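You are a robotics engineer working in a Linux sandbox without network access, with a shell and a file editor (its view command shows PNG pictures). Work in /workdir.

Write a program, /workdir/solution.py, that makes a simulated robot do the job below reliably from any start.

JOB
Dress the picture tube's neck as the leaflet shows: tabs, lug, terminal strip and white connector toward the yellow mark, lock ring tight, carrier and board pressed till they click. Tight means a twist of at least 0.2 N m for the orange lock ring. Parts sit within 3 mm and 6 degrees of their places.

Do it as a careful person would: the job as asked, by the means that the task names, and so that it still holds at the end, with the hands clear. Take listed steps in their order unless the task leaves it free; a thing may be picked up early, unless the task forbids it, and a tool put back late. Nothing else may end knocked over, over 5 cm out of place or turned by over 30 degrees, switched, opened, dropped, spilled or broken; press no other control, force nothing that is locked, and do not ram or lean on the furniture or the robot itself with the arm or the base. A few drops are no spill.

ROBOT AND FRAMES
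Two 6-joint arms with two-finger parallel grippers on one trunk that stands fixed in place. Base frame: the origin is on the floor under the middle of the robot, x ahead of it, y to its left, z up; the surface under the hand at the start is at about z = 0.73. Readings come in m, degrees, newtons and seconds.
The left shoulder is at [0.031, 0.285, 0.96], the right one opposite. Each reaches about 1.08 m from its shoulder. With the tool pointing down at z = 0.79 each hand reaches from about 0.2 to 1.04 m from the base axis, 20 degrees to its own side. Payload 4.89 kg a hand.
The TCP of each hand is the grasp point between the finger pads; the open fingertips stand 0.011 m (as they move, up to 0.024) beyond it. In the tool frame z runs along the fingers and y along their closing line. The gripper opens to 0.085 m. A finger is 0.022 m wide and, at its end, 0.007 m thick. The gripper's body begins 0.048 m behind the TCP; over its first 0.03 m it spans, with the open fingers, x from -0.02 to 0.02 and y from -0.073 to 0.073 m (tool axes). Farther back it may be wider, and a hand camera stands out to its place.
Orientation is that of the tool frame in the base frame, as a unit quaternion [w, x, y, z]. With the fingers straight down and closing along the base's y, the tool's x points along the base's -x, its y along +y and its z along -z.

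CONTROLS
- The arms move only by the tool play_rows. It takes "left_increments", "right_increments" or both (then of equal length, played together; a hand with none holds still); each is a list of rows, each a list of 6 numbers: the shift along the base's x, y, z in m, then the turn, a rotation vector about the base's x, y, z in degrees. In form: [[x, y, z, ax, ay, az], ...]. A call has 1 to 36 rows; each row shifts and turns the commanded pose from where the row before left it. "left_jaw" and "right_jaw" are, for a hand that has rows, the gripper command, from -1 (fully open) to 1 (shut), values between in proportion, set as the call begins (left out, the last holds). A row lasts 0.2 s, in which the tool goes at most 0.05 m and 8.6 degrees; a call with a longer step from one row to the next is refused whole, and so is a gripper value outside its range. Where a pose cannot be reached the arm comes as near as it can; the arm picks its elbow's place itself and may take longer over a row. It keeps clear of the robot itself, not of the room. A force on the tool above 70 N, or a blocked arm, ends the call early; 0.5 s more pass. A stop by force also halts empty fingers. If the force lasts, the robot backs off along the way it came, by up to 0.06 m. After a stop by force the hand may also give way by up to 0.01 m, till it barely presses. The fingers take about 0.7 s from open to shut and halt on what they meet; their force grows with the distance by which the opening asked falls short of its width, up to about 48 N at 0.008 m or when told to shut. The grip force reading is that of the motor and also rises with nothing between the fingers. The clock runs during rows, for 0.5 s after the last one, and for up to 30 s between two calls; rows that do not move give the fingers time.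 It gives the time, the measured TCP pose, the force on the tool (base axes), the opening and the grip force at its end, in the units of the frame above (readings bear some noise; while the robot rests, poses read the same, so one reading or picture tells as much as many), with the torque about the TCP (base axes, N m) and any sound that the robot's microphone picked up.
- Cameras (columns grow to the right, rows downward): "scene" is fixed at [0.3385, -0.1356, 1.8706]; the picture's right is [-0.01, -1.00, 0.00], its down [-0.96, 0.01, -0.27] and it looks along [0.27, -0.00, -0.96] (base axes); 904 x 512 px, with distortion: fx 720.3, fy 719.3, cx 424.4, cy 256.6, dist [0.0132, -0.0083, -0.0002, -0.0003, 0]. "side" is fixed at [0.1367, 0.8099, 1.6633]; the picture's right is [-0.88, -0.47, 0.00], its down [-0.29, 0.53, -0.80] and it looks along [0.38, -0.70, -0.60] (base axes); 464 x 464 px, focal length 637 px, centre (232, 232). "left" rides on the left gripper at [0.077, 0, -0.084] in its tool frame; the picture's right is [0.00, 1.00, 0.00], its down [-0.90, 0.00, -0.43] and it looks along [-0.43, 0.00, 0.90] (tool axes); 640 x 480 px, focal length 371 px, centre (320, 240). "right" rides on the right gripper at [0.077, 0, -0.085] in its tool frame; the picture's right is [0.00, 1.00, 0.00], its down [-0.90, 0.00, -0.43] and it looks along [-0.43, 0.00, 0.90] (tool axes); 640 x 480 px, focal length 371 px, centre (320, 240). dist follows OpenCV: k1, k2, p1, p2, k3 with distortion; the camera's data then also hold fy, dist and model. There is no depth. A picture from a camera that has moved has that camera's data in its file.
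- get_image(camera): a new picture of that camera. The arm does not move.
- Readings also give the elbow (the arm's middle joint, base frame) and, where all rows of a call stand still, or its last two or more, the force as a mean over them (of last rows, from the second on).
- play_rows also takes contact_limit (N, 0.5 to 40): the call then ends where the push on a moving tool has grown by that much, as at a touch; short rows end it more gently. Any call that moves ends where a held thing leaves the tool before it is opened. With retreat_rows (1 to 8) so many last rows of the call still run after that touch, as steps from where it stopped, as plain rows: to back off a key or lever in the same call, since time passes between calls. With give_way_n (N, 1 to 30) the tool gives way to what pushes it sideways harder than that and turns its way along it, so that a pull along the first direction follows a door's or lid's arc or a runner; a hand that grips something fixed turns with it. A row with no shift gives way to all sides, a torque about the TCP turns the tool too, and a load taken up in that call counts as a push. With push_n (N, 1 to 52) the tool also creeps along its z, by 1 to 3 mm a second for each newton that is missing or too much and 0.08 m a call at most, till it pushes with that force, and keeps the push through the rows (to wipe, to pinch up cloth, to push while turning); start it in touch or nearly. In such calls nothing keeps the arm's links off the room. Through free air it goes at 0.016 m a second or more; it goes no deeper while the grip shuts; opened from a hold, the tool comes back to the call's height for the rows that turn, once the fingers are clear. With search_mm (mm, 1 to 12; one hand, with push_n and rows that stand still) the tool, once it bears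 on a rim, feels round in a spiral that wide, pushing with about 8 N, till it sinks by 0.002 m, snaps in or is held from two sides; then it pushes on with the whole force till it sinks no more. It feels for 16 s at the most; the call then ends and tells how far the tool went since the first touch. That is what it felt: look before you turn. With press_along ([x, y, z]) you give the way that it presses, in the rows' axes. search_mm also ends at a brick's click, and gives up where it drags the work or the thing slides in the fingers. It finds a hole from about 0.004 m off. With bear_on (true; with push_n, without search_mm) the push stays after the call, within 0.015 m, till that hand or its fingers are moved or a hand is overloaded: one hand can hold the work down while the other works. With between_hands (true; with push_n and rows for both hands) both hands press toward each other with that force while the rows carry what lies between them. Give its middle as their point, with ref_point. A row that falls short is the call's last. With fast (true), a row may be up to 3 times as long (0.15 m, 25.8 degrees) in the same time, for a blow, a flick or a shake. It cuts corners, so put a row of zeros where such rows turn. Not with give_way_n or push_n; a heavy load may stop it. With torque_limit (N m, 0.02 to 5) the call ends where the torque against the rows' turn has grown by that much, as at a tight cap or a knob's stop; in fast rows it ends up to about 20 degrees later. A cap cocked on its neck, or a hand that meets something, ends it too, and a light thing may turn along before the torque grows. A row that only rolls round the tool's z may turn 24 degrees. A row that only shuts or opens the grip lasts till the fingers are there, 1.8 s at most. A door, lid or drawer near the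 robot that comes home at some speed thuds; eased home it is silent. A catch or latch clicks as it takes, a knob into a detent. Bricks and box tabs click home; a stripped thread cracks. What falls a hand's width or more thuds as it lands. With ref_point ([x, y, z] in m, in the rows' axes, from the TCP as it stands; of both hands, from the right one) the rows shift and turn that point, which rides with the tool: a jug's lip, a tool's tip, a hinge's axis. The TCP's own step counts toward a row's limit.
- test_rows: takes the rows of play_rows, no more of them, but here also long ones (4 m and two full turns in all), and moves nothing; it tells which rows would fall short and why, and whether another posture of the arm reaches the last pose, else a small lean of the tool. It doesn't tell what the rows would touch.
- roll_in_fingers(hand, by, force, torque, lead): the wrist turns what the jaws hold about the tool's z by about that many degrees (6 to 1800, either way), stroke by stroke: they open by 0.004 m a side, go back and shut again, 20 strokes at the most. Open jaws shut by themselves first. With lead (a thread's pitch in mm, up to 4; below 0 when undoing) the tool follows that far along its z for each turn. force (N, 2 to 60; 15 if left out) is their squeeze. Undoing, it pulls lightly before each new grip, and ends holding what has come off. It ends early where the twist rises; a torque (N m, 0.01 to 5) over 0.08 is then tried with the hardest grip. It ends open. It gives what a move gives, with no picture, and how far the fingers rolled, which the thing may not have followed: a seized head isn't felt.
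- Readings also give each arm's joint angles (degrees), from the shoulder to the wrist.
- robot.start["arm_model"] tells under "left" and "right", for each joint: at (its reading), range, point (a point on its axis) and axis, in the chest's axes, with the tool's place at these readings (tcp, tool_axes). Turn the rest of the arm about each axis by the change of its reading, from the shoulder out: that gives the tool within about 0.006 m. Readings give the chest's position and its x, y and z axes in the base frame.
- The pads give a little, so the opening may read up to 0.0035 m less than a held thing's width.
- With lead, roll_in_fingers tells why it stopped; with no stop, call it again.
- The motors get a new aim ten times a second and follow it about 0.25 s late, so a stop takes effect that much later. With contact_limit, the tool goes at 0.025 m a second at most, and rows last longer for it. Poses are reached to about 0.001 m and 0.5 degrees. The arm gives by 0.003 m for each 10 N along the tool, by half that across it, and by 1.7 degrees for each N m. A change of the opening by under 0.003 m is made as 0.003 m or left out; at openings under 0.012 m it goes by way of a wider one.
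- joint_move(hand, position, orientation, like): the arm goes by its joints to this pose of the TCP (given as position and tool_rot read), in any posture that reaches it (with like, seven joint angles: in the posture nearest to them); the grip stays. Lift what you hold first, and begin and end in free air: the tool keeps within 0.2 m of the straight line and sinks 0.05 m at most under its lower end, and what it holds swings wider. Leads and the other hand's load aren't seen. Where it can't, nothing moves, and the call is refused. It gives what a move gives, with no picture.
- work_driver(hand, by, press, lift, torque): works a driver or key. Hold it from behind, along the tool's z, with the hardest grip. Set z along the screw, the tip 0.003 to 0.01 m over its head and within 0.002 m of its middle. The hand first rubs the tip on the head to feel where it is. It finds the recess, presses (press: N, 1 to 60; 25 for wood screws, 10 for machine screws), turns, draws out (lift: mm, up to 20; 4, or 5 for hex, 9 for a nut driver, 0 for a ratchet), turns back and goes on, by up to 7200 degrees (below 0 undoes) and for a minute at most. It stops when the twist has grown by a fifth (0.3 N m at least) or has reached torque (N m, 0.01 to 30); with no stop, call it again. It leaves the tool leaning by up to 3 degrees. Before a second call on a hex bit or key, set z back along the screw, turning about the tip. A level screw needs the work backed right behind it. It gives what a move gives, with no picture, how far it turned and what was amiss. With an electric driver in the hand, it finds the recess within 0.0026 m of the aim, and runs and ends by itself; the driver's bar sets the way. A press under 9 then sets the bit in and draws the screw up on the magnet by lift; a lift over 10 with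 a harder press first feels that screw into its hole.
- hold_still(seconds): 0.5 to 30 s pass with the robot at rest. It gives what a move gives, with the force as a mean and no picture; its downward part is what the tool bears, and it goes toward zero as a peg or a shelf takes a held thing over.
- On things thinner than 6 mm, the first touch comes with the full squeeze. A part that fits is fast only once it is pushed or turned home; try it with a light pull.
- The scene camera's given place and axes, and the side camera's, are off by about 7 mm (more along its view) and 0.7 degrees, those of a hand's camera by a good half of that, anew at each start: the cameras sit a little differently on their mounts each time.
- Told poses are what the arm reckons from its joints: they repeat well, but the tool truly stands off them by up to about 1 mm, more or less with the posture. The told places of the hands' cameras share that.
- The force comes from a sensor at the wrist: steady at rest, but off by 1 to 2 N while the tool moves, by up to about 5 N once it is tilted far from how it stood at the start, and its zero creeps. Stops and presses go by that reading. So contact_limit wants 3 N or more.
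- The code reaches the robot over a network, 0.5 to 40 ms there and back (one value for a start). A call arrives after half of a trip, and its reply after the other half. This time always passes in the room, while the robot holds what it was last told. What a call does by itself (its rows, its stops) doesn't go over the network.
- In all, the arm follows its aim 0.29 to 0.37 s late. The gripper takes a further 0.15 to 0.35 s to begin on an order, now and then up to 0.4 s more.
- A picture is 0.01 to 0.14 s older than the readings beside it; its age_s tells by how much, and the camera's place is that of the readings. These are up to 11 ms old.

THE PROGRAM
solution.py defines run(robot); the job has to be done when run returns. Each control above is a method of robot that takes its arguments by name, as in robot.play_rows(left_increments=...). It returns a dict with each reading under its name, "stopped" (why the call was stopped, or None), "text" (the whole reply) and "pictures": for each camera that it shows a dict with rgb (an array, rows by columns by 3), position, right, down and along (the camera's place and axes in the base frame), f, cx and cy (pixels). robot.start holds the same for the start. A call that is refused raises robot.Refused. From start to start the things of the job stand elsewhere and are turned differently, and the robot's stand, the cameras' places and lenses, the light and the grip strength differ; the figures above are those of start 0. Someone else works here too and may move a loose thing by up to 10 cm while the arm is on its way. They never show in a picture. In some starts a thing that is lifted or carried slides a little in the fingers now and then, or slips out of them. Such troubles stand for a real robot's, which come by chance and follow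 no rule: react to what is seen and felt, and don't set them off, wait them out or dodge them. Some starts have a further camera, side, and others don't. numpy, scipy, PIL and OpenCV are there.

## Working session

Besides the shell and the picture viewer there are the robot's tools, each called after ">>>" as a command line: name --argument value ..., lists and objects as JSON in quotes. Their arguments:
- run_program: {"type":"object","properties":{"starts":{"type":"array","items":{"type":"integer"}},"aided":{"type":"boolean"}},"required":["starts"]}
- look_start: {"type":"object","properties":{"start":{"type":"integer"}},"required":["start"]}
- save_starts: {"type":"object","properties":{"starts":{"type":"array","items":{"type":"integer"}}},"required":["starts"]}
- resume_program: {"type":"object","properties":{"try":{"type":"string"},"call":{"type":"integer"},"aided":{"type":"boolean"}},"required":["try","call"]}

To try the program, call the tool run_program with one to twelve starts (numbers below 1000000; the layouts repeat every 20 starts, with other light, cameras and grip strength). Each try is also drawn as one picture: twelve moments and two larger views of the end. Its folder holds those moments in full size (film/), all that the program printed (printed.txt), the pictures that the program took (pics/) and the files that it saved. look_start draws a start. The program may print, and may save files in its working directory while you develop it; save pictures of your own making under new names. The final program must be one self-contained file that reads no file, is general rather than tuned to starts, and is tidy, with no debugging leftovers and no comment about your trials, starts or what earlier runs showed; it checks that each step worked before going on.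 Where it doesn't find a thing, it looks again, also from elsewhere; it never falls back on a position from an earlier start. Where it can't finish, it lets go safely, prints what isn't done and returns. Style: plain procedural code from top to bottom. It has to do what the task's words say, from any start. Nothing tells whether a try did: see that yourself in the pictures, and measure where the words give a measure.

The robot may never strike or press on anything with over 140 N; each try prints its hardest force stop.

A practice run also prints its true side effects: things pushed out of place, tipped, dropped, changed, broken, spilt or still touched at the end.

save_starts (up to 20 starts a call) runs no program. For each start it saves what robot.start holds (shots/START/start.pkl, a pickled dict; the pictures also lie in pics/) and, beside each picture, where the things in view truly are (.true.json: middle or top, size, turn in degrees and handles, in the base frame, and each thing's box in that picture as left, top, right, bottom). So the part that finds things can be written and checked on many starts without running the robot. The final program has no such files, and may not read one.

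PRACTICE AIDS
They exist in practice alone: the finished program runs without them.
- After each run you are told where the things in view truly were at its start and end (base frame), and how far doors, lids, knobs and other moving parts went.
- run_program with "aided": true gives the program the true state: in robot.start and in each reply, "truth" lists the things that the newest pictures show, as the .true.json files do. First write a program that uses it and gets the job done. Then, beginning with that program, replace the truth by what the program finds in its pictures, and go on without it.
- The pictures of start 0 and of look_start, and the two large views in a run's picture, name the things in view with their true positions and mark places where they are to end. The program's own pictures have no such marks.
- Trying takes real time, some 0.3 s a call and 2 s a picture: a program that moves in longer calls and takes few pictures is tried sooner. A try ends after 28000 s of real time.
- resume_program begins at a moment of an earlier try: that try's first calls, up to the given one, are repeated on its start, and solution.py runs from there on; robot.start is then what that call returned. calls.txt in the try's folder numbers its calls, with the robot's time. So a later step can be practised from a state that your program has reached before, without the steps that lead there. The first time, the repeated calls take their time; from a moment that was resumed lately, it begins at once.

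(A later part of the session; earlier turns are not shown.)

```bash
cd /workdir; cat src/a_head.py src/e_motion.py src/g_plan.py
```

```text
"""Dress a picture tube's neck: coil, yoke, clamp band, carrier, ring stack, lock ring and neck board.

Poses are 4 x 4 frames in the base frame. A part's frame lies at the middle of its underside, with
its x axis toward the tab, lug, strip or connector. The tube's x axis points at the yellow mark.
"""
from itertools import product

import cv2
import numpy as np
from scipy.optimize import least_squares
from scipy.spatial import cKDTree
from scipy.spatial.transform import Rotation

MM = 0.001
TABLE = 0.73
UP = np.array([0.0, 0.0, 1.0])
STILL = np.zeros(6)
WIDE = 0.085            # full opening of the jaws
WRIST = 0.242           # from the TCP back to the middle of the wrist
PALM = 0.046            # how far a thing may reach up between the fingers, past the TCP
FOREARM = 0.172         # room that the right forearm needs between the wrist and the bench's edge at the wall
YAWS = (-130, 140)      # the wrist's safe range
MEETING = (0.47, 0.1, 1.12)     # free air over the bench, where the two hands can meet
FOUND = 0.3             # belief from which a part counts as seen


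# ---------------------------------------------------------------- frames

def frame(position=(0, 0, 0), turn=(0, 0, 0)):
    """The frame at a position, turned by a rotation vector in degrees."""
    result = np.eye(4)
    result[:3, :3] = Rotation.from_rotvec(turn, degrees=True).as_matrix()
    result[:3, 3] = position
    return result


def upright(position, yaw):
    return frame(position, (0, 0, yaw))


def tool(position, yaw=0.0, tilt=0.0, roll=0.0):
    """A tool pose with the fingers down; at yaw 0 the camera is on the robot's side."""
    return upright(position, yaw) @ frame(turn=(0, -tilt, 0)) @ frame(turn=(roll, 0, 0)) @ frame(turn=(0, 180, 0))


def shifted(pose, shift):
    return frame(shift) @ pose


def turned(pose, turn, pivot):
    return frame(pivot, turn) @ frame(-np.asarray(pivot)) @ pose


def apply(pose, points):
    return np.asarray(points) @ pose[:3, :3].T + pose[:3, 3]


def wrap(angle, period=360.0):
    return (angle + period / 2) % period - period / 2


def yaw_of(pose):
    return np.degrees(np.arctan2(pose[1, 0], pose[0, 0]))


def tool_yaw(pose):
    return np.degrees(np.arctan2(-pose[0, 1] - pose[1, 0], pose[1, 1] - pose[0, 0]))


def lean_of(pose):
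    return np.degrees(np.arccos(np.clip(pose[2, 2], -1, 1)))


def best(fits):
    """Of fits, each a pose followed by its score, the one that scores highest."""
    return max(fits, key=lambda fit: fit[1])


def unit(vectors):
    return vectors / np.linalg.norm(vectors, axis=-1, keepdims=True)


# ---------------------------------------------------------------- moving

def reading(job, name):
    return np.array(job['reply'][job['hand'] + '_' + name])


def tcp(job):
    turn = Rotation.from_quat(np.roll(reading(job, 'tool_rot'), -1)).as_rotvec(degrees=True)
    return frame(reading(job, 'position'), turn)


def play(job, rows, opening=None, **limits):
    """Plays rows with the working hand and tells why they stopped early, if they did."""
    if opening is not None:
        limits[job['hand'] + '_jaw'] = float(np.clip(1 - 2 * opening / WIDE, -1, 1))
    for first in range(0, len(rows), 36):
        limits[job['hand'] + '_increments'] = np.array(rows[first:first + 36], float).tolist()
        job['reply'] = job['robot'].play_rows(**limits)
        heard = str(job['reply'].get('heard'))
        job['clicks'] += heard.count('snap') - heard.count('pop')
        if job['reply']['stopped']:
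            break
    return job['reply']['stopped']


def path(start, goal, pace=0.045):
    """Poses along a straight move, on which the wrist never turns through its stop."""
    yaws = np.array([tool_yaw(start), tool_yaw(goal)])
    leans = [Rotation.from_matrix((upright((0, 0, 0), -yaw) @ pose)[:3, :3]) for yaw, pose in zip(yaws, (start, goal))]
    swing = (leans[1] * leans[0].inv()).as_rotvec(degrees=True)
    shift = goal[:3, 3] - start[:3, 3]
    count = 1 + int(max(np.linalg.norm(shift) / pace, (abs(yaws[1] - yaws[0]) + np.linalg.norm(swing)) / 8))
    first = frame(turn=leans[0].as_rotvec(degrees=True))
    return [upright(start[:3, 3] + share * shift, yaws @ [1 - share, share]) @ frame(turn=share * swing) @ first
            for share in np.linspace(0, 1, count + 1)]


def rows_along(poses):
    return [np.r_[after[:3, 3] - before[:3, 3],
                  Rotation.from_matrix(after[:3, :3] @ before[:3, :3].T).as_rotvec(degrees=True)]
            for before, after in zip(poses, poses[1:])]


def move(job, goal, pace=0.045, opening=None, **limits):
    return play(job, rows_along(path(tcp(job), goal, pace)) + [STILL], opening, **limits)


def glide(job, shift, pace=0.01, **limits):
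    """Moves the aim by a shift, which keeps a fine alignment across it."""
    count = 1 + int(np.linalg.norm(shift) / pace)
    return play(job, [np.r_[shift, 0, 0, 0] / count] * count + [STILL], **limits)


def twist(job, angle, pace, pitch=0.0, **limits):
    """Rolls the hand about its own axis, counter-clockwise as seen from above, following a thread's pitch."""
    count = 1 + int(abs(angle) / (pace + 0.01))
    row = np.r_[pitch / 360 * UP, -tcp(job)[:3, 2]] * angle / count
    return play(job, [row] * count + [STILL], **limits)


def set_jaws(job, opening):
    play(job, [STILL] * 5, opening)


def align(job, goal):
    """Brings the fingertips closely over their place at the goal, the last bit by the wrist's finer steps."""
    for _ in range(6):
        miss = apply(goal - tcp(job), overhang(0) * UP) * [1, 1, 0]
        if np.linalg.norm(miss) < 0.3 * MM:
            break
        swing = np.degrees(np.cross(miss, UP) / WRIST) * (np.linalg.norm(miss) < 0.8 * MM)
        play(job, [np.r_[miss, swing], STILL])


# ---------------------------------------------------------------- the hand's camera

def develop(job, shot):
    """Adds what follows from the camera's calibration: its true place, true colours and the fingers' mask."""
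    mount, gain = job['cameras'].get(job['hand'], (np.eye(4), None))
    gain = white_gain([shot]) if gain is None else gain
    picture = dict(shot, camera=shot['camera'] @ mount)
    picture['tone'] = np.log(cv2.GaussianBlur((shot['raw'] * gain / 255).astype(np.float32), (0, 0), 0.6) + 0.1)
    free = np.zeros(shot['raw'].shape[:2], np.uint8)
    free[2:-2, 2:-2] = 1
    balls = finger_balls(shot['opening'])
    middles = apply(shot['tool'], balls[:, :3])
    radii = 1.1 * balls[:, 3] * shot['f'] / apply(np.linalg.inv(picture['camera']), middles)[:, 2]
    for pixel, radius in zip(project(picture, middles), radii):
        cv2.circle(free, (round(pixel[0]), round(pixel[1])), round(radius), 0, -1)
    picture['free'] = free > 0
    picture['tone'][free == 0] = np.nan
    return picture


def shoot(job):
    image = job['robot'].get_image(camera=job['hand'])['pictures'][job['hand']]
    camera = frame(image['position'])
    camera[:3, :3] = Rotation.from_matrix(np.array([image['right'], image['down'], image['along']]).T).as_matrix()
    return dict(raw=np.array(image['rgb']), camera=camera, tool=tcp(job), opening=reading(job, 'gripper_width'),
                f=image['f'], centre=np.array([image['cx'], image['cy']]) - 0.5)


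def look(job):
    return develop(job, shoot(job))


def white_gain(shots):
    """Channel gains that make the palest things in view, above all the leaflet, neutral."""
    pixels = np.concatenate([shot['raw'][::2, ::2].reshape(-1, 3) for shot in shots])
    pixels = pixels[pixels.max(1) < 250]
    white = np.median(pixels[pixels.min(1) >= np.percentile(pixels.min(1), 96)], 0)
    return white.mean() / white


def calibrate(job, shots):
    """Finds how the camera really sits on its mount: rays to the same spot from different poses must meet."""
    sift = cv2.SIFT_create(1500)
    features = [sift.detectAndCompute(cv2.cvtColor(shot['raw'], cv2.COLOR_RGB2GRAY), None) for shot in shots]
    pairs = np.array([(one, other, *features[one][0][first.queryIdx].pt, *features[other][0][first.trainIdx].pt)
                      for one in range(len(shots)) for other in range(one)
                      for first, second in cv2.BFMatcher().knnMatch(features[one][1], features[other][1], k=2)
                      if first.distance < 0.7 * second.distance])
    pairs = pairs[np.abs(pairs[:, 2:4] - pairs[:, 4:]).sum(1) > 6]
    told = np.array([shot['camera'] for shot in shots])

    def misses(mount):
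        cameras = (told @ frame(MM * mount[:3], mount[3:]))[pairs[:, :2].astype(int)]
        local = (pairs[:, 2:].reshape(-1, 2, 2) - 0.25 - shots[0]['centre']) / shots[0]['f']
        rays = unit(np.einsum('npij,npj->npi', cameras[..., :3, :3], np.dstack([local, np.ones((len(pairs), 2))])))
        planes = np.cross((cameras[:, 1, :3, 3] - cameras[:, 0, :3, 3])[:, None], rays)
        return shots[0]['f'] * np.sum(planes[:, 0] * rays[:, 1], 1) / np.linalg.norm(planes, axis=(1, 2))

    mount = np.zeros(6)
    pairs = pairs[np.abs(misses(mount)) < 20]
    for scale in (3, 1, 0.4):
        mount = least_squares(misses, mount, loss='cauchy', f_scale=scale).x
    job['cameras'][job['hand']] = frame(MM * mount[:3], mount[3:]), white_gain(shots)
    return np.sum(np.abs(misses(mount)) < 0.7) > 150


# ---------------------------------------------------------------- keeping clear of things

def surface(shape, pose):
    """Points on the sides and tops of a shape's solids."""
    points = []
    for solid in shape:
        ticks = [np.linspace(-half, half, 2 + int(half / 0.002)) * 0.99 for half in solid['half']]
        top = solid['middle'] + np.stack(np.meshgrid(*ticks), -1).reshape(-1, 2)
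        top, rim = top[inside(solid, top)], outline(solid, 0, 0.004)[0]
        points.append(np.c_[top, np.full(len(top), solid['high'])])
        points += [np.c_[rim, np.full(len(rim), z)] for z in np.arange(solid['high'], solid['low'] - MM, -0.004)]
    return apply(pose, np.concatenate(points))


def loose(job):
    return [part for part in job['parts'][job['done']:] if part['pose'] is not None]


def map_obstacles(job, wanted=None):
    """Notes what stands in the way, each with the margin to keep, leaving out the wanted part."""
    tent = np.r_[np.linspace((0, 0), (-0.147, 0.266), 60), np.linspace((-0.147, 0.266), (-0.193, 0), 30)]
    leaflet = apply(job['leaflet'], [(x, y, z) for x, z in tent for y in np.linspace(-0.21, 0.21, 85)])
    tall = [surface(BARE_TUBE + DRESSING * (job['done'] > 1), job['tube'])]
    tall += [surface(PEG, upright((*place, TABLE), 0)) for place in job['pegs']
             if wanted is None or np.linalg.norm(place - wanted['pose'][:2, 3]) > 0.008]
    tall += [surface(SHAPES[part['name']], part['pose']) for part in loose(job) if part is not wanted]
    job['obstacles'] = [(cKDTree(leaflet), 4 * MM), (cKDTree(np.concatenate(tall)), MM), (cKDTree(job['woodwork']), 0)]


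def clearance(job, poses, balls):
    """The least room, up to 2 cm, between the hand at these poses and the things and walls around."""
    middles = np.concatenate([apply(pose, balls[:, :3]) for pose in poses])
    radii = np.tile(balls[:, 3], len(poses))
    gaps = [np.min(tree.query(middles, distance_upper_bound=0.09)[0] - radii) - margin
            for tree, margin in job['obstacles']]
    gaps.append(job['bench'][1, 0] - np.max(middles[:, 0] + radii))
    gaps.append(min(apply(pose, -WRIST * UP)[1] for pose in poses) - job['bench'][0, 1] - FOREARM)
    return min(0.02, *gaps)


def reachable(job, poses):
    rows = [row.tolist() for row in rows_along([tcp(job), tool(poses[0][:3, 3]), *poses])]
    return 'fall short' not in job['robot'].test_rows(**{job['hand'] + '_increments': rows})['text']


def raised(pose, height):
    return shifted(pose, max(height - pose[2, 3], 0) * UP)


def travel(job, goal, opening=None, load=None):
    """Goes up, across and down, no higher than it takes to stay clear. Tells whether it arrived."""
    start = tcp(job)
    balls = hand_balls(max(reading(job, 'gripper_width'), opening or 0))
    if load is not None:
        points = surface(SHAPES[load['name']], load['hold'])[::5]
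        balls = np.r_[balls, np.c_[points, np.full(len(points), 0.008)]]
    lowest = TABLE + 0.07 + np.max(balls[:, 2] + balls[:, 3])
    for height in np.arange(lowest, 1.1, 0.02):
        if clearance(job, path(raised(start, height), raised(goal, height), 0.012), balls) > 0.007:
            break
    if height > start[2, 3] and move(job, raised(start, height), 0.025):
        return False
    if move(job, raised(goal, height), opening=opening):
        return False
    return height <= goal[2, 3] or not move(job, goal, 0.025)


def vantage(job, point, yaws, opening):
    """The lowest clear pose of the hand over a point, at one of the yaws; None if there is none."""
    place = np.array([point[0], max(point[1], job['bench'][0, 1] + FOREARM + 0.009), point[2]])
    for rise in np.arange(0, 0.26, 0.02):
        for back in (0, 0.03, 0.06):
            for yaw in yaws:
                pose = tool(place + [-back, 0, rise], yaw)
                if (YAWS[0] <= yaw <= YAWS[1] and clearance(job, column(pose), hand_balls(opening)) > 0.008
                        and reachable(job, [pose])):
                    return pose
    return None


def column(pose):
    return [shifted(pose, rise * UP) for rise in (0, 0.012, 0.03, 0.05, 0.075, 0.1, 0.13)]


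# ---------------------------------------------------------------- choosing a grip

def coil_grips(part):
    """Pinches of the coil's rod, all round it and leaning a little, as deep as the table allows."""
    rod = zip(*outline(SHAPES['coil'][0], 0.005, 0.008))
    tips = np.array([(x, y, overhang(0.01)) for x in (-0.011, 0.011) for y in (-0.018, 0.018)])
    for (point, normal), side, tilt, roll in product(rod, (-90, 90), (0, -12, 12, -24, 24), (0, -7, 7)):
        grip = tool((*point, 0.005), np.degrees(np.arctan2(normal[1], normal[0])) + side, tilt, roll)
        grip = grip @ frame((0, 0, 0.006 - overhang(0.01)))
        lift = max(TABLE + 0.7 * MM - apply(part['pose'] @ grip, tips)[:, 2].min(), 0)
        if lift < 2.5 * MM + 0.008 * np.sin(np.radians(abs(tilt))):
            on_corner = 2 * abs(normal[0] * normal[1])
            yield abs(tilt) / 24 + abs(roll) / 20 + lift / (3 * MM) + on_corner, shifted(grip, lift * UP), 0.011, 0.011


def overturned_grips(part):
    """Grips across the round top of an overturned part, with the fingers about level with each other."""
    width, tips = GRIPS[part['name']]
    for turn, tilt in product(range(0, 360, 10), range(-40, 41, 10)):
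        grip = tool((0, 0, 0), turn, tilt) @ frame((0, 0, -tips - overhang(width)))
        _, sideways, downward = (part['pose'] @ grip)[2, :3]
        if abs(sideways) < 0.2 and downward < -0.75:
            yield 5 * (abs(sideways) + 1 + downward) + abs(tilt) / 30, grip, width, 0.01


def grips(part, leaning):
    """Ways to take a part: (cost, tool pose in the part's frame, width of the hold, spare opening on the approach)."""
    if part['name'] == 'coil':
        return list(coil_grips(part))
    if part['name'] in OVERTURNED:
        return list(overturned_grips(part))
    width, *depths = GRIPS[part['name']]
    turns = range(-45, 46, 15) if is_keyed(part) else range(-180, 180, 15)
    if part['name'] == 'board':
        turns = (0, -90, 90, 180)
    elif leaning and is_keyed(part):
        turns = [*turns, *range(135, 226, 15)]
    options = []
    for tilt, turn, spare in product((0, -10, 10, -20, 20) if leaning else (0,), turns, (0.016, 0.008)):
        cost = abs(turn) / 90 * is_keyed(part) + (spare < 0.016) + abs(tilt) / 10
        dip = 0.011 * np.sin(np.radians(abs(tilt)))
        holds = [(2 * (tips > depths[0]), max(tips, depths[0] + dip) * UP, width) for tips in depths
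                 if part['pose'][2, 3] + tips > TABLE + 0.5 * MM or tips == depths[-1]]
        if part['name'] == 'board' and leaning and turn % 180 == 0:     # by its connector, where room is short
            holds.append((5, (0.0187, 0, 0.015 + dip), 0.02))
        options += [(cost + extra, tool(point, 180 + turn, tilt) @ frame((0, 0, -overhang(span))), span, spare)
                    for extra, point, span in holds]
    return options


def is_keyed(part):
    return any(solid['keyed'] for solid in SHAPES[part['name']])


def seats(job, part, grip):
    """The poses in which the part may end on the tube."""
    seat = job['tube'] @ frame(part['seat'] * UP)
    if part['name'] == 'coil':
        return [seat, seat @ upright((0, 0, 0), 180)]
    return [seat if is_keyed(part) else seat @ upright((0, 0, 0), 180 - tool_yaw(grip))]


def plan_grip(job, part, to_seat=True):
    """The best grip that the working hand can make where the part lies and, if asked, at its seat."""
    options = []
    for cost, grip, width, spare in grips(part, not to_seat):
        for seat in seats(job, part, grip) if to_seat else [part['pose']]:
            poses = [part['pose'] @ grip, seat @ grip]
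            yaws = np.array([tool_yaw(pose) for pose in poses])
            if np.all((yaws > YAWS[0]) & (yaws < YAWS[1])):
                misses = sum(abs(wrap(yaws[0] - yaw, 180)) < 30 for yaw in part['missed'])
                strain = np.abs(yaws).sum() / 300 + 5 * poses[0][0, 3]
                options.append((cost + 2 * misses + strain, grip, width, width + spare, seat))
    options.sort(key=lambda option: option[0])
    plan = None
    for cost, grip, width, opening, seat in options:
        if plan is not None and cost >= plan['cost']:
            break
        pose, balls = part['pose'] @ grip, hand_balls(opening)
        poses = column(pose) + column(shifted(seat @ grip, 0.018 * UP)) * (part['name'] == 'coil')
        room = clearance(job, poses[::7], balls)
        room = clearance(job, poses, balls) if room > 0 else room
        cost += max(0.005 - room, 0) / MM
        if room > 0 and (plan is None or cost < plan['cost']) and reachable(job, [shifted(pose, 0.13 * UP), pose]):
            plan = dict(cost=cost, grip=grip, width=width, opening=opening, seat=seat)
    return plan
```

```bash
cd /workdir; cat src/h_steps.py | head -420
```

```text
# ---------------------------------------------------------------- looking round

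def park(job):
    """Moves the working hand well away from the bench's things."""
    front, right = job['bench'][0]
    rest = (front - 0.1, job['bench'][1, 1] + 0.25) if job['hand'] == 'left' else (front, right + FOREARM + 0.03)
    move(job, raised(tcp(job), 1.0))
    move(job, tool((*rest, 1.12)), opening=WIDE)


def use_hand(job, hand):
    if job['hand'] != hand:
        park(job)
        job['hand'] = hand


def tour(job, centre, stations):
    """A shot from each station, given by its offset from a centre, its height and the hand's angles."""
    shots = []
    move(job, raised(tcp(job), stations[0][2]))
    for x, y, height, *angles in stations:
        move(job, tool((centre[0] + x, centre[1] + y, height), *angles), opening=WIDE)
        shots.append(shoot(job))
    return shots


def overview(job, again):
    """Six shots that together show the whole bench; when looking again, from other sides."""
    breadth = np.ptp(job['bench'][:, 1])
    right, middle, left = FOREARM + 0.028, breadth / 2 + 0.05, breadth - 0.13
    stations = [(0.1, right, 1.04, 0, -5), (0.22, right, 1.06), (0.22, middle, 1.06),
                (0.18, left, 1.04), (0.09, left, 1.04, 0, -5), (0.08, middle, 1.04, 0, -5)]
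    if again:
        stations = [(0.1, right + 0.03, 1.02, 90), (0.28, right + 0.03, 1.06, 90), (0.18, middle, 1.04, 90),
                    (0.24, left, 1.06, -90), (0.08, left, 1.02, -90), (0.14, middle, 1.04, -90)]
    return tour(job, job['bench'][0], stations)


def look_for_bench(job):
    """Notes where the bench is, turning the hands round where they stand till it shows. Returns the pictures."""
    pictures = []
    for yaw in (None, 90, -90):
        for hand in ('right', 'left'):
            job['hand'] = hand
            if yaw is not None:
                move(job, tool(tcp(job)[:3, 3], yaw))
            pictures.append(look(job))
        job['bench'] = find_bench(pictures)
        if job['bench'] is not None:
            break
    return pictures


def survey(job):
    """Calibrates the right camera and finds the bench, the tube, the leaflet and the parts. Tells whether it could."""
    first = look_for_bench(job)
    if job['bench'] is None:
        return False
    use_hand(job, 'right')
    for again in (False, True):
        shots = overview(job, again)
        tube = find_tube([develop(job, shot) for shot in shots] + first)
        if tube is None:
            continue
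        shots += tour(job, tube[:2, 3], [(0, 0, 0.98, 0, 25), (0, 0, 0.98, 0, -15, 20), (0, 0, 0.98, 0, 0, -20),
                                         (0, 0, 0.96, 120), (0, 0, 0.96, 0), (0, 0, 0.96, -120)])
        if not calibrate(job, shots):
            continue
        pictures = [develop(job, shot) for shot in shots]
        tube = refine(SHAPES['stand'], tube, pictures[5:], [3 * MM, 3 * MM, MM, 0, 0, 2], reach=8 * MM)[0]
        job['tube'] = refine(SHAPES['neck'], tube, pictures[9:], [0.5 * MM, 0.5 * MM, 0.5 * MM, 0, 0, 0], reach=MM)[0]
        bench = find_bench(pictures[:6])
        if bench is None or belief(SHAPES['neck'], job['tube'], pictures[9:]) < FOUND * 0.7:
            continue
        job['bench'] = bench
        job['leaflet'] = find_leaflet(job, pictures[:6])
        job['woodwork'] = find_woodwork(job, pictures[:6])
        find_loose(job, pictures[:6])
        job['pegs'] = [part['pose'][:2, 3] for part in loose(job) if part['pose'][2, 3] > TABLE + 0.017]
        print('tube', job['tube'][:3, 3].round(4), ((job['tube'] - tube)[:3, 3] / MM).round(1), round(yaw_of(job['tube']), 1), 'leaflet', job['leaflet'][:2, 3].round(3), job['bench'].round(3).ravel(), round(belief(SHAPES['stand'], tube, pictures[5:]), 2), round(belief(SHAPES['neck'], job['tube'], pictures[9:]), 2))  #D
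        return True
    return False


def vacant(job, pose):
    """Whether a place is taken neither by a known loose part nor by the neck."""
    places = [part['pose'] for part in loose(job) if part['name'] != 'coil'] + [job['tube']]
    return all(np.linalg.norm(pose[:2, 3] - place[:2, 3]) > 0.025 for place in places)


def righted(name):
    return OVERTURNED.get(name, name)


def find_loose(job, pictures):
    """Notes where the parts that are not yet on the tube lie, and which way up, as far as the pictures show
    them. Returns the names and poses of the doubtful sightings that are left over."""
    waiting = job['parts'][job['done']:]
    for part in waiting:
        part.update(name=righted(part['name']), pose=None)
    names = [name for name in SHAPES if any(part['name'] == righted(name) for part in waiting)]
    seen = [(score, name, pose) for name in names for pose, score in find_parts(job, name, pictures)]
    seen.sort(key=lambda each: -each[0])
    for score, name, pose in seen:
        missing = [part for part in waiting if part['name'] == righted(name) and part['pose'] is None]
        if missing and score > FOUND and vacant(job, pose):
            missing[-1].update(name=name, pose=pose)    # of two like parts, the one that is due next counts as missing
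            missing[-1]['score'] = score  #D
    print('  loose', [(part['name'], None if part['pose'] is None else round(float(part['score']), 2)) for part in waiting if part['pose'] is None or part['score'] < .36 or part['name'] in OVERTURNED])  #D
    return [(name, pose) for score, name, pose in seen if score > FOUND / 2 and vacant(job, pose)]


def inspect(job, part, yaw=0.0):
    """Measures a part's pose from two sides at close range. Tells whether it still lies there."""
    shape = SHAPES[part['name']]
    height = 0.15 if part['name'] == 'coil' else 0.05 + max(solid['high'] for solid in shape)
    pictures = []
    for yaws in (sorted(yaw + np.array([-110, 110, -80, 80, -55, 55]), key=abs), yaw + np.array([0, -20, 20, -40, 40])):
        pose = vantage(job, part['pose'][:3, 3] + height * UP, yaws, WIDE)
        if pose is not None and travel(job, pose, WIDE):
            pictures.append(look(job))
    if not pictures:
        return False
    depth, tilt = 2 * MM * (len(pictures) > 1), LEANS[part['name']] / 2
    pose = refine(shape, part['pose'], pictures, [2 * MM, 2 * MM, depth, tilt, tilt, 2], reach=4 * MM)[0]
    if not tilt:
        pose = best_turn(shape, pose, pictures, range(0, 360, 90 if part['name'] == 'board' else 12))
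    part['pose'] = refine(shape, pose, pictures, [0.2 * MM, 0.2 * MM, 0, 0, 0, 1], reach=0.5 * MM)[0]
    print('  inspect', part['name'], job['hand'], err(part, part['pose']), [round(belief(shape, part['pose'], [p]), 2) for p in pictures], [(p['tool'][2, 3].round(3).item(), round(tool_yaw(p['tool']))) for p in pictures])  #D
    return belief(shape, part['pose'], pictures) > FOUND and belief(shape, part['pose'], pictures[-1:]) > FOUND / 2


def tube_views(job):
    return [develop(job, shot) for shot in tour(job, job['tube'][:2, 3], [(0, 0, 0.96, 70), (0, 0, 0.96, -70)])]


def on_neck(job, pose):
    return np.linalg.norm(pose[:2, 3] - job['tube'][:2, 3]) < 0.012


def neck_in(job, pose):
    """The neck as a solid in a part's frame: it hides the far side of a part that sits on it."""
    return [ring('glass', 11.5, np.inf, -50, (job['tube'][2, 3] + NECK - 0.012 - pose[2, 3]) / MM)]


def fit_on_neck(job, shape, starts, pictures, span):
    """The best fit from several poses at the neck, each turned by up to so many degrees, and the belief in it."""
    fits = []
    for start in starts:
        pose = best_turn(shape, start, pictures, range(-span, span + 1, 12), neck_in(job, start))
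        fits.append(refine(shape, pose, pictures, [0.4 * MM, 0.4 * MM, 0, 0, 0, 1], neck_in(job, pose), 0.5 * MM))
    pose = best(fits)[0]
    return pose, belief(shape, pose, pictures, neck_in(job, pose))


def fit_askew(job, name, pictures):
    """The best fit of a part that has caught on the neck at a slant, and the belief in it."""
    body = body_of(SHAPES[name])
    middle = max(solid['high'] for solid in body) / 2 * UP
    starts = [job['tube'] @ frame(height * UP + middle, (*lean, 0)) @ frame(-middle)
              for height in (RIMS[name] + 0.003, NECK - 0.012) for lean in product((-20, 0, 20), repeat=2)]
    pose = best(refine(body, start, pictures, [3 * MM, 3 * MM, 3 * MM, 6, 6, 20], neck_in(job, start), 4 * MM)
                for start in starts)[0]
    pose, score = fit_on_neck(job, SHAPES[name], [pose], pictures, 180)
    return pose, 0.8 * score * on_neck(job, pose)      # with so much freedom, a fit has to be better to count


def find_on_tube(job, part):
    """Looks whether a lost part has fallen over the neck, and notes its pose if so."""
    name, pictures = part['name'], tube_views(job)
    starts = [job['tube'] @ frame(height * UP) for height in np.arange(part['seat'], NECK + 0.002, 0.003)]
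    if name == 'coil':
        pose, score = best(fit_part(name, start, pictures, 2 * MM) for start in starts[:10:2])
    else:
        pose, score = best([fit_on_neck(job, SHAPES[name], starts, pictures, 180), fit_askew(job, name, pictures)])
    print('  on tube', name, round(score, 2), err(part, pose))  #D
    part['pose'] = pose if score > FOUND and pose[2, 3] > starts[0][2, 3] - 0.004 else None
    return part['pose'] is not None


def search(job, part):
    """Looks for a part over the whole bench, on the tube, and at doubtful spots from close by."""
    use_hand(job, 'right')
    wanted = righted(part['name'])
    for again in (False, True):
        doubtful = find_loose(job, [develop(job, shot) for shot in overview(job, again)])
        if part['pose'] is not None or (not again and find_on_tube(job, part)):
            return True
        for name, pose in [each for each in doubtful if righted(each[0]) == wanted][:3]:
            part.update(name=name, pose=pose)
            map_obstacles(job, part)
            if inspect(job, part):
                return True
        part.update(name=wanted, pose=None)
    return False


# ---------------------------------------------------------------- picking up

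def holding(job, part):
    return abs(reading(job, 'gripper_width') - part['width']) < 0.005


def underside(job, part):
    return (tcp(job) @ part['hold'])[2, 3]


def close_on(job, part, goal, opening):
    """Lowers the open hand onto a part, grips it and notes how it sits in the hand. Tells whether it holds it."""
    set_jaws(job, opening)
    align(job, goal)
    glide(job, (goal - tcp(job))[:3, 3] * UP, contact_limit=6)
    print('  take', part['name'], 'yaw', round(tool_yaw(goal)), 'lean', round(180 - lean_of(goal)), 'off', ((tcp(job) - goal)[:3, 3] / MM).round(1), job['reply']['stopped'] or '')  #D
    if tcp(job)[2, 3] - goal[2, 3] > 2.5 * MM:
        return False
    hold = np.linalg.inv(tcp(job)) @ part['pose']
    part['hold'] = hold if part['name'] == 'coil' else shifted(hold, (0, -hold[1, 3], 0))
    set_jaws(job, 0)
    if part['name'] in OVERTURNED or not holding(job, part): print('  gripped', reading(job, 'gripper_width'), reading(job, 'force'), look(job)['n'])  #D
    return holding(job, part)


def withdraw(job, opening, rise=0.05):
    set_jaws(job, opening)
    glide(job, rise * UP, 0.02)


def take(job, part, to_seat):
    """Measures a part on the bench, grips it and lifts it a little. Tells whether it holds it."""
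    plan = plan_grip(job, part, to_seat)
    if not inspect(job, part, 0.0 if plan is None else tool_yaw(part['pose'] @ plan['grip'])):
        part['pose'] = None
        return False
    plan = plan_grip(job, part, to_seat)
    if plan is None:
        return False
    goal = part['pose'] @ plan['grip']
    above = shifted(goal, 0.03 * UP)
    print('  plan cost', round(plan['cost'] - 5 * goal[0, 3], 2), plan['opening'], plan['grip'][:3, 3].round(3))  #D
    if clearance(job, path(tcp(job), above, 0.01), hand_balls(WIDE)) > 0.004:
        move(job, above, 0.02, plan['opening'])
    else:
        travel(job, above, plan['opening'])
    part.update(goal=plan['seat'], width=plan['width'])
    if close_on(job, part, goal, plan['opening']) and not glide(job, 0.025 * UP) and holding(job, part):
        return True
    withdraw(job, plan['opening'])
    part['missed'].append(tool_yaw(goal))
    part['pose'] = None
    return False


def take_on_neck(job, part):
    """Grips a part that is on the neck but not yet as it should be. Low down, the hand leans to clear the tip."""
    width, tips = GRIPS[part['name']][0], max(GRIPS[part['name']][1], 1.5 * MM)
    low = part['pose'][2, 3] + tips + overhang(width) + PALM < job['tube'][2, 3] + NECK
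    options = [tool(tips * UP, 180 + turn, 28 * low) @ frame((-0.009 * low, 0, -overhang(width)))
               for turn in ((0, -90, 90) if part['name'] == 'board' else (0, -50, 50))]
    grip = min(options, key=lambda option: abs(tool_yaw(part['pose'] @ option)))
    goal = part['pose'] @ grip
    part.update(goal=seats(job, part, grip)[0], width=width)
    move(job, raised(tcp(job), 0.98))
    move(job, raised(goal, 0.98))
    if close_on(job, part, goal, width + 0.02):
        glide(job, 4 * MM * UP, 0.001, contact_limit=4)
        return True
    let_go(job, part)
    part['pose'] = None
    return False


def free_place(job, part):
    """A pose on the bare bench near the tube at which the working hand can set its part down."""
    grip = np.linalg.inv(part['hold'])
    size = np.linalg.norm(surface(SHAPES[part['name']], np.eye(4))[:, :2], axis=1).max()
    places = PLAN[::5, ::5].reshape(-1, 2)
    places = places[on_bench(job, places, size)]
    room = np.min([tree.query(np.c_[places, np.full(len(places), TABLE + 0.01)])[0] for tree, _ in job['obstacles']], 0)
    ideal = job['tube'][:2, 3] + [-0.12, 0.1]
    for place in sorted(places[room > size + 0.004], key=lambda place: np.linalg.norm(place - ideal))[:40]:
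        for turn in sorted(range(-150, 181, 30), key=abs):
            pose = upright((*place, TABLE + min(RESTS[part['name']])), yaw_of(job['tube']) + turn)
            goal = pose @ grip
            if (YAWS[0] < tool_yaw(goal) < YAWS[1] and clearance(job, column(goal), hand_balls(0.064)) > 0.003
                    and reachable(job, [goal])):
                return pose
    return part['pose']


def set_down(job, part):
    """Lowers the held part onto a free place and lets go of it."""
    travel(job, shifted(free_place(job, part), 0.015 * UP) @ np.linalg.inv(part['hold']), load=part)
    part['pose'] = None
    if holding(job, part):
        glide(job, (TABLE - 0.003 - underside(job, part)) * UP, 0.003, contact_limit=4)
        part['pose'] = tcp(job) @ part['hold']
    withdraw(job, part['width'] + 0.012)
    part['hold'] = None


def easiest(job, poses):
    """Of the poses that the hand can reach, the one that is nearest to its usual posture."""
    poses = sorted(poses, key=lambda pose: pose[2, 2] + abs(tool_yaw(pose)) / 150)
    return next((pose for pose in poses if reachable(job, [pose])), poses[0])


def turn_over(job, part):
    """Holds an overturned part out to the other hand, which takes it from the opposite side. The hand
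    that holds the part in the end becomes the working hand."""
    holder, other = ('right', 'left') if job['hand'] == 'right' else ('left', 'right')
    offered = upright(MEETING, 40) @ frame(turn=(0, -90 if holder == 'right' else 90, 0))
    offers = [offered @ upright((0, 0, 0), turn) @ np.linalg.inv(part['hold']) for turn in range(0, 360, 15)]
    move(job, raised(tcp(job), MEETING[2]), 0.025)
    move(job, easiest(job, offers))
    if holding(job, part):
        pose = tcp(job) @ part['hold'] @ frame(turn=(180, 0, 0))
        width, *depths = GRIPS[righted(part['name'])]
        job['hand'] = other
        goal = easiest(job, [pose @ tool((np.mean(depths) + overhang(width)) * UP, turn) for turn in range(0, 360, 90)])
        move(job, goal @ frame(-0.1 * UP), opening=width + 0.016)
        move(job, goal, 0.005, contact_limit=4)
        set_jaws(job, 0)
        print('  handover', job['hand'], ((tcp(job) - goal)[:3, 3] / MM).round(1), reading(job, 'gripper_width'), reading(job, 'force'))  #D
        if abs(reading(job, 'gripper_width') - width) < 0.005:
            part.update(name=righted(part['name']), width=width, hold=np.linalg.inv(tcp(job)) @ pose)
            holder, other = other, holder
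        job['hand'] = other
        set_jaws(job, WIDE)
        move(job, tcp(job) @ frame(-0.1 * UP), 0.02)
        use_hand(job, holder)
    move(job, tool(MEETING))


def fetch(job, part):
    """Takes a part into the right hand. One that this hand can't take straight to its seat is only brought
    to a better place, by the left hand if need be. Tells whether the right hand holds the part."""
    map_obstacles(job, part)
    if on_neck(job, part['pose']) and part['name'] in RIMS:
        return take_on_neck(job, part)
    if part['name'] not in OVERTURNED and plan_grip(job, part, True) is not None:
        return take(job, part, True)
    if plan_grip(job, part, False) is None and part['pose'][1, 3] > job['tube'][1, 3]:
        use_hand(job, 'left')
        if 'left' not in job['cameras']:
            calibrate(job, tour(job, job['tube'][:2, 3], [
                (-0.06, 0.3, 1.04, 0, -5), (-0.03, 0.2, 1.0, 100), (0, 0.22, 1.0, 0, 25),
                (-0.07, 0.12, 1.02, 0, -10, -20), (-0.04, 0.26, 1.0, 0, 0, 15), (-0.03, 0.2, 1.0, -100),
                (0.04, 0.24, 1.0, 0)]))
    if take(job, part, False):
        if part['name'] in OVERTURNED:
            turn_over(job, part)
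        set_down(job, part)
    use_hand(job, 'right')
    return False


# ---------------------------------------------------------------- the coil

def nudge(job, edge, outward, excess):
    """Pushes with the shut fingertips from the excess outside of a point up to that point."""
    for lean in (12, 20, 28):
        for side, half in ((180, 0.011), (90, 0.007), (-90, 0.007), (0, 0.011)):
            yaw = wrap(np.degrees(np.arctan2(outward[1], outward[0])) + side)
            end = turned(tool(edge + half * outward + overhang(0) * UP, yaw), lean * np.cross(UP, outward), edge)
            start = shifted(end, (excess + 0.005) * outward)
            poses = column(start) + [shifted(end, 0.003 * UP)]
            if YAWS[0] < yaw < YAWS[1] and clearance(job, poses, hand_balls(0)) > 0 and reachable(job, [start]):
                travel(job, shifted(start, 0.02 * UP), 0)
                align(job, start)
                glide(job, (start - tcp(job))[:3, 3] * UP, contact_limit=4)
                glide(job, (end - start)[:3, 3], 0.002, contact_limit=6)
                glide(job, 0.006 * outward)
                return


def centre_coil(job, part):
    """Measures how the coil lies on the funnel and nudges it to the middle. Tells whether it lies right."""
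    shape = SHAPES['coil']
    points, normals = (np.c_[each, np.zeros(len(each))] for each in outline(shape[0], 0, 0.006))
    for _ in range(7):
        pictures, neck = tube_views(job), neck_in(job, part['pose'])
        pose = refine(shape, part['pose'], pictures, [3 * MM, 3 * MM, MM, 2, 2, 3], neck, 4 * MM)[0]
        seat = min(seats(job, part, None), key=lambda each: abs(wrap(yaw_of(each) - yaw_of(pose))))
        print('  coil lies', ((pose - seat)[:3, 3] / MM).round(1), round(wrap(yaw_of(pose) - yaw_of(seat)), 1), round(lean_of(pose), 1), 'belief', round(belief(shape, pose, pictures, neck_in(job, pose)), 2), err(part, pose))  #D
        if belief(shape, pose, pictures, neck) < FOUND * 0.7:
            part['pose'] = None
            return False
        part['pose'] = pose
        if (np.linalg.norm((pose - seat)[:2, 3]) < 1.5 * MM and abs(wrap(yaw_of(pose) - yaw_of(seat))) < 2.5
                and lean_of(pose) < 3):
            return True
        outward = normals @ seat[:3, :3].T
        excess = np.sum((apply(pose, points) - apply(seat, points)) * outward, 1) * (np.abs(normals).max(1) > 0.99)
        worst = np.flatnonzero(excess > excess.max() - 0.7 * MM)
        worst = worst[outward[worst] @ outward[excess.argmax()] > 0.9]
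        nudge(job, apply(seat, points[worst].mean(0) + 0.004 * UP), outward[worst].mean(0), excess.max())
    return False


def lay_coil(job, part):
    """Brings the held coil over the neck and lays it on the funnel's shoulder. Tells whether it lies right."""
    seat = part['goal']
    above = raised(seat, job['tube'][2, 3] + NECK + 0.03) @ np.linalg.inv(part['hold'])
    if not travel(job, above, load=part) or not holding(job, part):
        return False
    align(job, above)
    glide(job, (seat[2, 3] - underside(job, part)) * UP, 0.005, contact_limit=3.5)
    print('  coil down', round(underside(job, part) - seat[2, 3], 4), reading(job, 'force'))  #D
    if underside(job, part) - seat[2, 3] > 0.045 or not holding(job, part):
        return False
    glide(job, 0.004 * UP)
    withdraw(job, reading(job, 'gripper_width') + 0.007, 0.17)
    part['pose'], part['hold'] = seat, None
    return centre_coil(job, part)


# ---------------------------------------------------------------- the parts on the neck

def compare(job, part, pose, span, depth=3):
```

```bash
cd /workdir; sed -n 420,720p src/h_steps.py
```

```text
def compare(job, part, pose, span, depth=3):
    """Compares a part at the neck with its expected pose in a new picture, searching so many degrees to either
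    side and mm downward. Returns how far it is turned, how much lower it is, and the belief that it is there."""
    starts = [shifted(pose, -drop * MM * UP) for drop in range(-1, depth + 1, 2)]
    seen, score = fit_on_neck(job, SHAPES[part['name']], starts, [look(job)], span)
    turn = wrap(yaw_of(seen) - yaw_of(pose)) * is_keyed(part)
    print('  turn', part['name'], round(turn, 1), 'seen', ((seen - pose)[:3, 3] / MM).round(1), 'belief', round(score, 2), 'err', err(part, pose @ upright((0, 0, 0), turn)))  #D
    return turn, pose[2, 3] - seen[2, 3], score


def note_slide(job, part):
    """Looks whether the held part has slid down in the fingers, and allows for it."""
    _, drop, score = compare(job, part, tcp(job) @ part['hold'], 48, 11)
    if score > FOUND and drop > 4 * MM:
        part['hold'] = part['hold'] @ frame(-drop * UP)
        print('  SLID', drop)  #D


def correct_turn(job, part, span):
    """Turns the held part about its own axis till it points the way of its seat."""
    if not is_keyed(part) or part['name'] == 'board':       # the flat fingers keep the board true
        return
    for _ in range(3):
        turn, _, score = compare(job, part, tcp(job) @ part['hold'], span)
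        if score < FOUND / 2:
            return
        part['hold'] = part['hold'] @ upright((0, 0, 0), turn)
        pose = tcp(job) @ part['hold']
        miss = wrap(yaw_of(part['goal']) - yaw_of(pose))
        if abs(miss) < 1.2:
            return
        angles = np.linspace(0, miss, 2 + int(abs(miss) / 6))
        play(job, rows_along([turned(tcp(job), angle * UP, pose[:3, 3]) for angle in angles]) + [STILL])


def thread_on(job, part, bottom):
    """Lowers the held part over the neck till its underside is at a height. Where it catches on its rim, it
    backs off and tries a little to the side; past the rim, the neck guides it. Tells whether it got there."""
    rim = job['tube'][2, 3] + RIMS[part['name']]
    past = max(rim - 0.004, bottom + 0.002)
    offsets = [apply(upright((0, 0, 0), 360 * step / count), (radius * MM, 0, 0))
               for radius, count in ((0, 2), (0.7, 6), (0, 1), (1.3, 8), (2, 8)) for step in range(count)]
    for offset in offsets:
        if underside(job, part) < past or not holding(job, part):
            break
        above = shifted(raised(part['goal'], rim + 0.004), offset) @ np.linalg.inv(part['hold'])
        if move(job, above, 0.005, contact_limit=6):
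            print('  EARLY', part['name'], round(underside(job, part) - rim, 4), reading(job, 'force'))  #D
            glide(job, 0.004 * UP)
            continue
        align(job, above)
        glide(job, (max(rim - 0.008, bottom) - underside(job, part)) * UP, 0.002, contact_limit=4)
        if underside(job, part) > past: print('  SNAG', part['name'], round(underside(job, part) - rim, 4), (offset / MM).round(1), ((tcp(job) - above)[:2, 3] / MM).round(1), reading(job, 'force'), DEV['n'])  #D
    for _ in range(6):
        if not bottom + MM < underside(job, part) < past:
            break
        glide(job, (bottom - underside(job, part)) * UP, 0.004, contact_limit=7)
        if job['reply']['stopped']: print('  DRAG', part['name'], round(underside(job, part) - bottom, 4), reading(job, 'force'))  #D
    return underside(job, part) < bottom + 0.003 and holding(job, part)


def put_on(job, part):
    """Carries the held part to the neck and lowers it to its seat. Tells whether it got there."""
    seat, top = part['goal'], job['tube'][2, 3] + NECK
    if on_neck(job, tcp(job) @ part['hold']):
        move(job, raised(seat, underside(job, part)) @ np.linalg.inv(part['hold']), contact_limit=15)
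    elif travel(job, raised(seat, top + 0.02) @ np.linalg.inv(part['hold']), load=part) and holding(job, part):
        note_slide(job, part)
        correct_turn(job, part, 48)
    else:
        return False
    # The palm has to stay over the neck, and the fingers that hold a spacer over the wider ring beneath it.
    lowest = max(top - PALM - (tcp(job)[2, 3] - underside(job, part)),
                 seat[2, 3] + (0.003 if part['name'] == 'spacer' else -0.002))
    if not thread_on(job, part, max(seat[2, 3] + (0.008 if part['name'] == 'lock' else 0.005), lowest)):
        return False
    correct_turn(job, part, 12)
    glide(job, (lowest - underside(job, part)) * UP, 0.002, contact_limit=3.5)
    print('  down', part['name'], round((underside(job, part) - seat[2, 3]) / MM, 1), reading(job, 'force'))  #D
    proud = 0.011 if part['name'] in ('carrier', 'lock', 'board') else 0.004    # those aren't home till they are made fast
    return holding(job, part) and underside(job, part) < max(lowest, seat[2, 3]) + proud


def let_go(job, part):
    withdraw(job, WIDE, job['tube'][2, 3] + NECK + 0.05 - tcp(job)[2, 3])
    part['hold'] = None


def press(job, most):
    """Pushes down step by step till a click is heard, the force is reached or the fingers slide, then eases off."""
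    clicks, rest, floor, pushed = job['clicks'], min(reading(job, 'force')[2], 0), tcp(job)[2, 3] - 0.01, 0
    while (job['clicks'] == clicks and reading(job, 'force')[2] - rest < most
           and pushed < most * MM and tcp(job)[2, 3] > floor):
        if glide(job, -1.5 * MM * UP):
            return
        pushed += 1.5 * MM
    print('  press', job['clicks'] - clicks, reading(job, 'force'), round(pushed, 4), 'sank', round(floor + .01 - tcp(job)[2, 3], 4))  #D
    while reading(job, 'force')[2] > 4 and pushed > 0:
        ease = MM + 0.3 * MM * reading(job, 'force')[2]
        glide(job, ease * UP)
        pushed -= ease


def press_on_top(job, part):
    """Lets go of a part and presses on it with the fingertips: on the board's middle, or to both sides of the neck."""
    opening, turn = (0, 90) if part['name'] == 'board' else (0.031, 0)
    height = part['seat'] + 0.03 + overhang(opening)
    goal = tool(apply(job['tube'], height * UP), wrap(yaw_of(job['tube']) + turn, 180))
    let_go(job, part)
    move(job, raised(goal, tcp(job)[2, 3]))
    move(job, goal, 0.015)
    set_jaws(job, opening)
    align(job, goal)
    glide(job, -0.03 * UP, 0.003, contact_limit=3.5)
    press(job, 58)
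    glide(job, 3 * MM * UP)
    move(job, goal, 0.02)
    move(job, tool(goal[:3, 3], wrap(yaw_of(job['tube']) + 180)), opening=WIDE)


# ---------------------------------------------------------------- the tabs and the lock ring

def tab_turns(job):
    """How far the tab of each magnet ring on the neck stands counter-clockwise from the mark, in a new picture."""
    picture, turns = look(job), []
    angles = np.arange(-45, 45.1, 0.25)
    arc = np.c_[np.cos(np.radians(angles)), np.sin(np.radians(angles)), 0 * angles]
    for part in job['parts'][:job['done'] + 1]:
        if part['name'] in MAGNETS:
            ends = [radius * arc + (part['seat'] + 0.0025) * UP for radius in np.linspace(0.0315, 0.033, 4)]
            pixels = project(picture, apply(job['tube'], ends)).astype(np.float32)
            seen = cv2.remap(likeness(picture, part['name']), pixels, None, cv2.INTER_LINEAR).mean(0)
            near = np.abs(angles - angles[np.convolve(seen, np.ones(53), 'same').argmax()]) < 10
            turns.append(np.average(angles[near], weights=seen[near]) if seen[near].mean() > 0.1 else np.nan)
    print('  tabs', np.round(turns, 1), 'yaw', round(tool_yaw(tcp(job))), stack())  #D
    return np.array(turns)


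def over_tabs(job, height):
    return tool(apply(job['tube'], (0.038, 0, height)), wrap(yaw_of(job['tube']) + 180))


def tabs_true(job, tolerance):
    """Whether the tabs point at the mark, as seen from the front by the empty hand."""
    move(job, over_tabs(job, NECK + 0.045), opening=WIDE)
    move(job, over_tabs(job, NECK - 0.01), 0.02)
    turns = tab_turns(job)
    move(job, over_tabs(job, NECK + 0.045))
    return np.all(np.abs(turns) < tolerance)


def comb_tabs(job):
    """Lines the tabs of the loose rings up toward the mark by closing the fingers on them from both sides."""
    goal = over_tabs(job, dict(STEPS)['red'] + overhang(0))
    move(job, over_tabs(job, NECK + 0.045), opening=0.03)
    set_jaws(job, 0.03)
    align(job, goal)
    if not glide(job, (goal - tcp(job))[:3, 3] * UP, 0.005, contact_limit=4):
        align(job, goal)
        for opening in (0.024, 0.018, 0.013, 0.0085, 0.02):
            set_jaws(job, opening)
            print('  comb', reading(job, 'gripper_width'), reading(job, 'force'))  #D
    move(job, over_tabs(job, NECK + 0.045), 0.02)


def regrip_lock(job, part, yaw):
    """Takes a new hold on the lock ring, from above or from the last hold. Tells whether the fingers found it."""
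    goal = tool(apply(job['tube'], (part['seat'] + 0.0045 + overhang(GRIPS['lock'][0])) * UP), yaw)
    set_jaws(job, GRIPS['lock'][0] + 0.012)
    move(job, raised(goal, tcp(job)[2, 3]))
    move(job, goal, 0.015)
    align(job, goal)
    set_jaws(job, 0)
    return holding(job, part)


def screw(job, part, angle, **limits):
    """One stroke of the lock ring along its thread, clockwise if the angle is negative. Tells why it stopped early."""
    if not regrip_lock(job, part, YAWS[1] if angle < 0 else YAWS[0]):
        return 'missed'
    glide(job, -0.6 * MM * UP)
    before = tool_yaw(tcp(job))
    stopped = twist(job, angle, 8, PITCH, **limits)
    part['screwed'] += before - tool_yaw(tcp(job))
    print('  stroke', round(part['screwed']), stopped is not None, reading(job, 'force'), DEV['n'])  #D
    return stopped


def trim_tabs(job, aim):
    """Turns the whole stack by the gripped lock ring till the tabs stand at an angle. Turned this slowly, the
    carrier follows round the neck and the lock ring stays as tight as it is."""
    for _ in range(3):
        turns = tab_turns(job)
        miss = aim - np.nanmedian([*turns, turns[-1], aim])
        if abs(miss) < 1.2:
            return
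        twist(job, miss, 0.7)


def tighten(job, part):
    """Runs the lock ring down its thread and tightens it. Only short, brisk strokes build up the twist, as
    the carrier yields to a slow one. Tells whether the ring is tight with the tabs toward the mark."""
    part['threaded'] = True
    for _ in range(12):
        if job['clicks'] < 1 or part['screwed'] > 2500:     # a carrier that is out of its catch only spins along
            break
        stopped = screw(job, part, YAWS[0] - YAWS[1], torque_limit=0.08)
        if stopped == 'missed':
            break
        if not stopped:
            continue
        if part['screwed'] < 700:       # it binds before it can be down, so it sits askew
            screw(job, part, min(part['screwed'] + 60, YAWS[1] - YAWS[0]))
            continue
        regrip_lock(job, part, wrap(yaw_of(job['tube']) + 195))
        for _ in range(6):
            trim_tabs(job, 2.0)
            if 'torque' in str(twist(job, -16, 16, torque_limit=TIGHT)):
                trim_tabs(job, 0.0)
                let_go(job, part)
                if job['clicks'] > 0 and tabs_true(job, 4.5):
                    return True
                screw(job, part, 120)
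                let_go(job, part)
                comb_tabs(job)
                break
    let_go(job, part)
    return False


# ---------------------------------------------------------------- the job

def dress(job, part):
    """Seats the held part on the neck, makes it fast, lets go and checks it. Tells whether all is as it should be."""
    name = part['name']
    clicks = sum(other['name'] in ('carrier', 'board') for other in job['parts'][:job['done'] + 1])
    if not put_on(job, part):
        return False
    if name == 'lock':
        return tighten(job, part)
    if job['clicks'] < clicks:
        press(job, 55 if name == 'carrier' else 20)
    if job['clicks'] < clicks:
        press_on_top(job, part)
    set_jaws(job, WIDE)
    turn, _, score = compare(job, part, part['goal'], 12)
    let_go(job, part)
    part['pose'] = part['goal'] @ upright((0, 0, 0), turn) if score > FOUND / 2 else None
    if job['clicks'] < clicks or score < FOUND / 2 or abs(turn) > 4.5:
        return False
    if name in ('spacer', 'green', 'blue') and not tabs_true(job, 2.5):
        comb_tabs(job)
        tabs_true(job, 2.5)  #D
    return True


def put_aside(job, part):
    """Empties the hand after a failed step. If the part has left the fingers, its place is unknown."""
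    if part['hold'] is not None and holding(job, part):
        set_down(job, part)
    elif part['hold'] is not None:
        part['pose'] = None
    part['hold'] = None


def mount(job, part):
    """Fetches a part and seats it. Whenever a step fails, it starts over from wherever the part is then."""
    for _ in range(8):
        if part['pose'] is None and not search(job, part):
            return False
        if not fetch(job, part):
            continue
        if (lay_coil if part['name'] == 'coil' else dress)(job, part):
            return True
        if part['threaded']:        # lifting it would pull the carrier off
            return False
        put_aside(job, part)
    return False


def run(robot):
    parts = [dict(name=name, seat=seat, pose=None, hold=None, missed=[], threaded=False, screwed=0.0)
             for name, seat in STEPS]
    job = dict(robot=robot, reply=robot.start, hand='right', cameras={}, bench=None, parts=parts, done=0, clicks=0)
    try:
        if survey(job):
            while job['done'] < len(STEPS) and mount(job, job['parts'][job['done']]):
                job['done'] += 1
    except robot.Refused as refusal:
        print('A move was refused:', refusal)
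        put_aside(job, job['parts'][job['done']])
    if job['bench'] is not None:
        park(job)
    undone = [name for name, _ in STEPS[job['done']:]]
    print('Not fitted as the leaflet shows: ' + ', '.join(undone) if undone else 'Done.')
```

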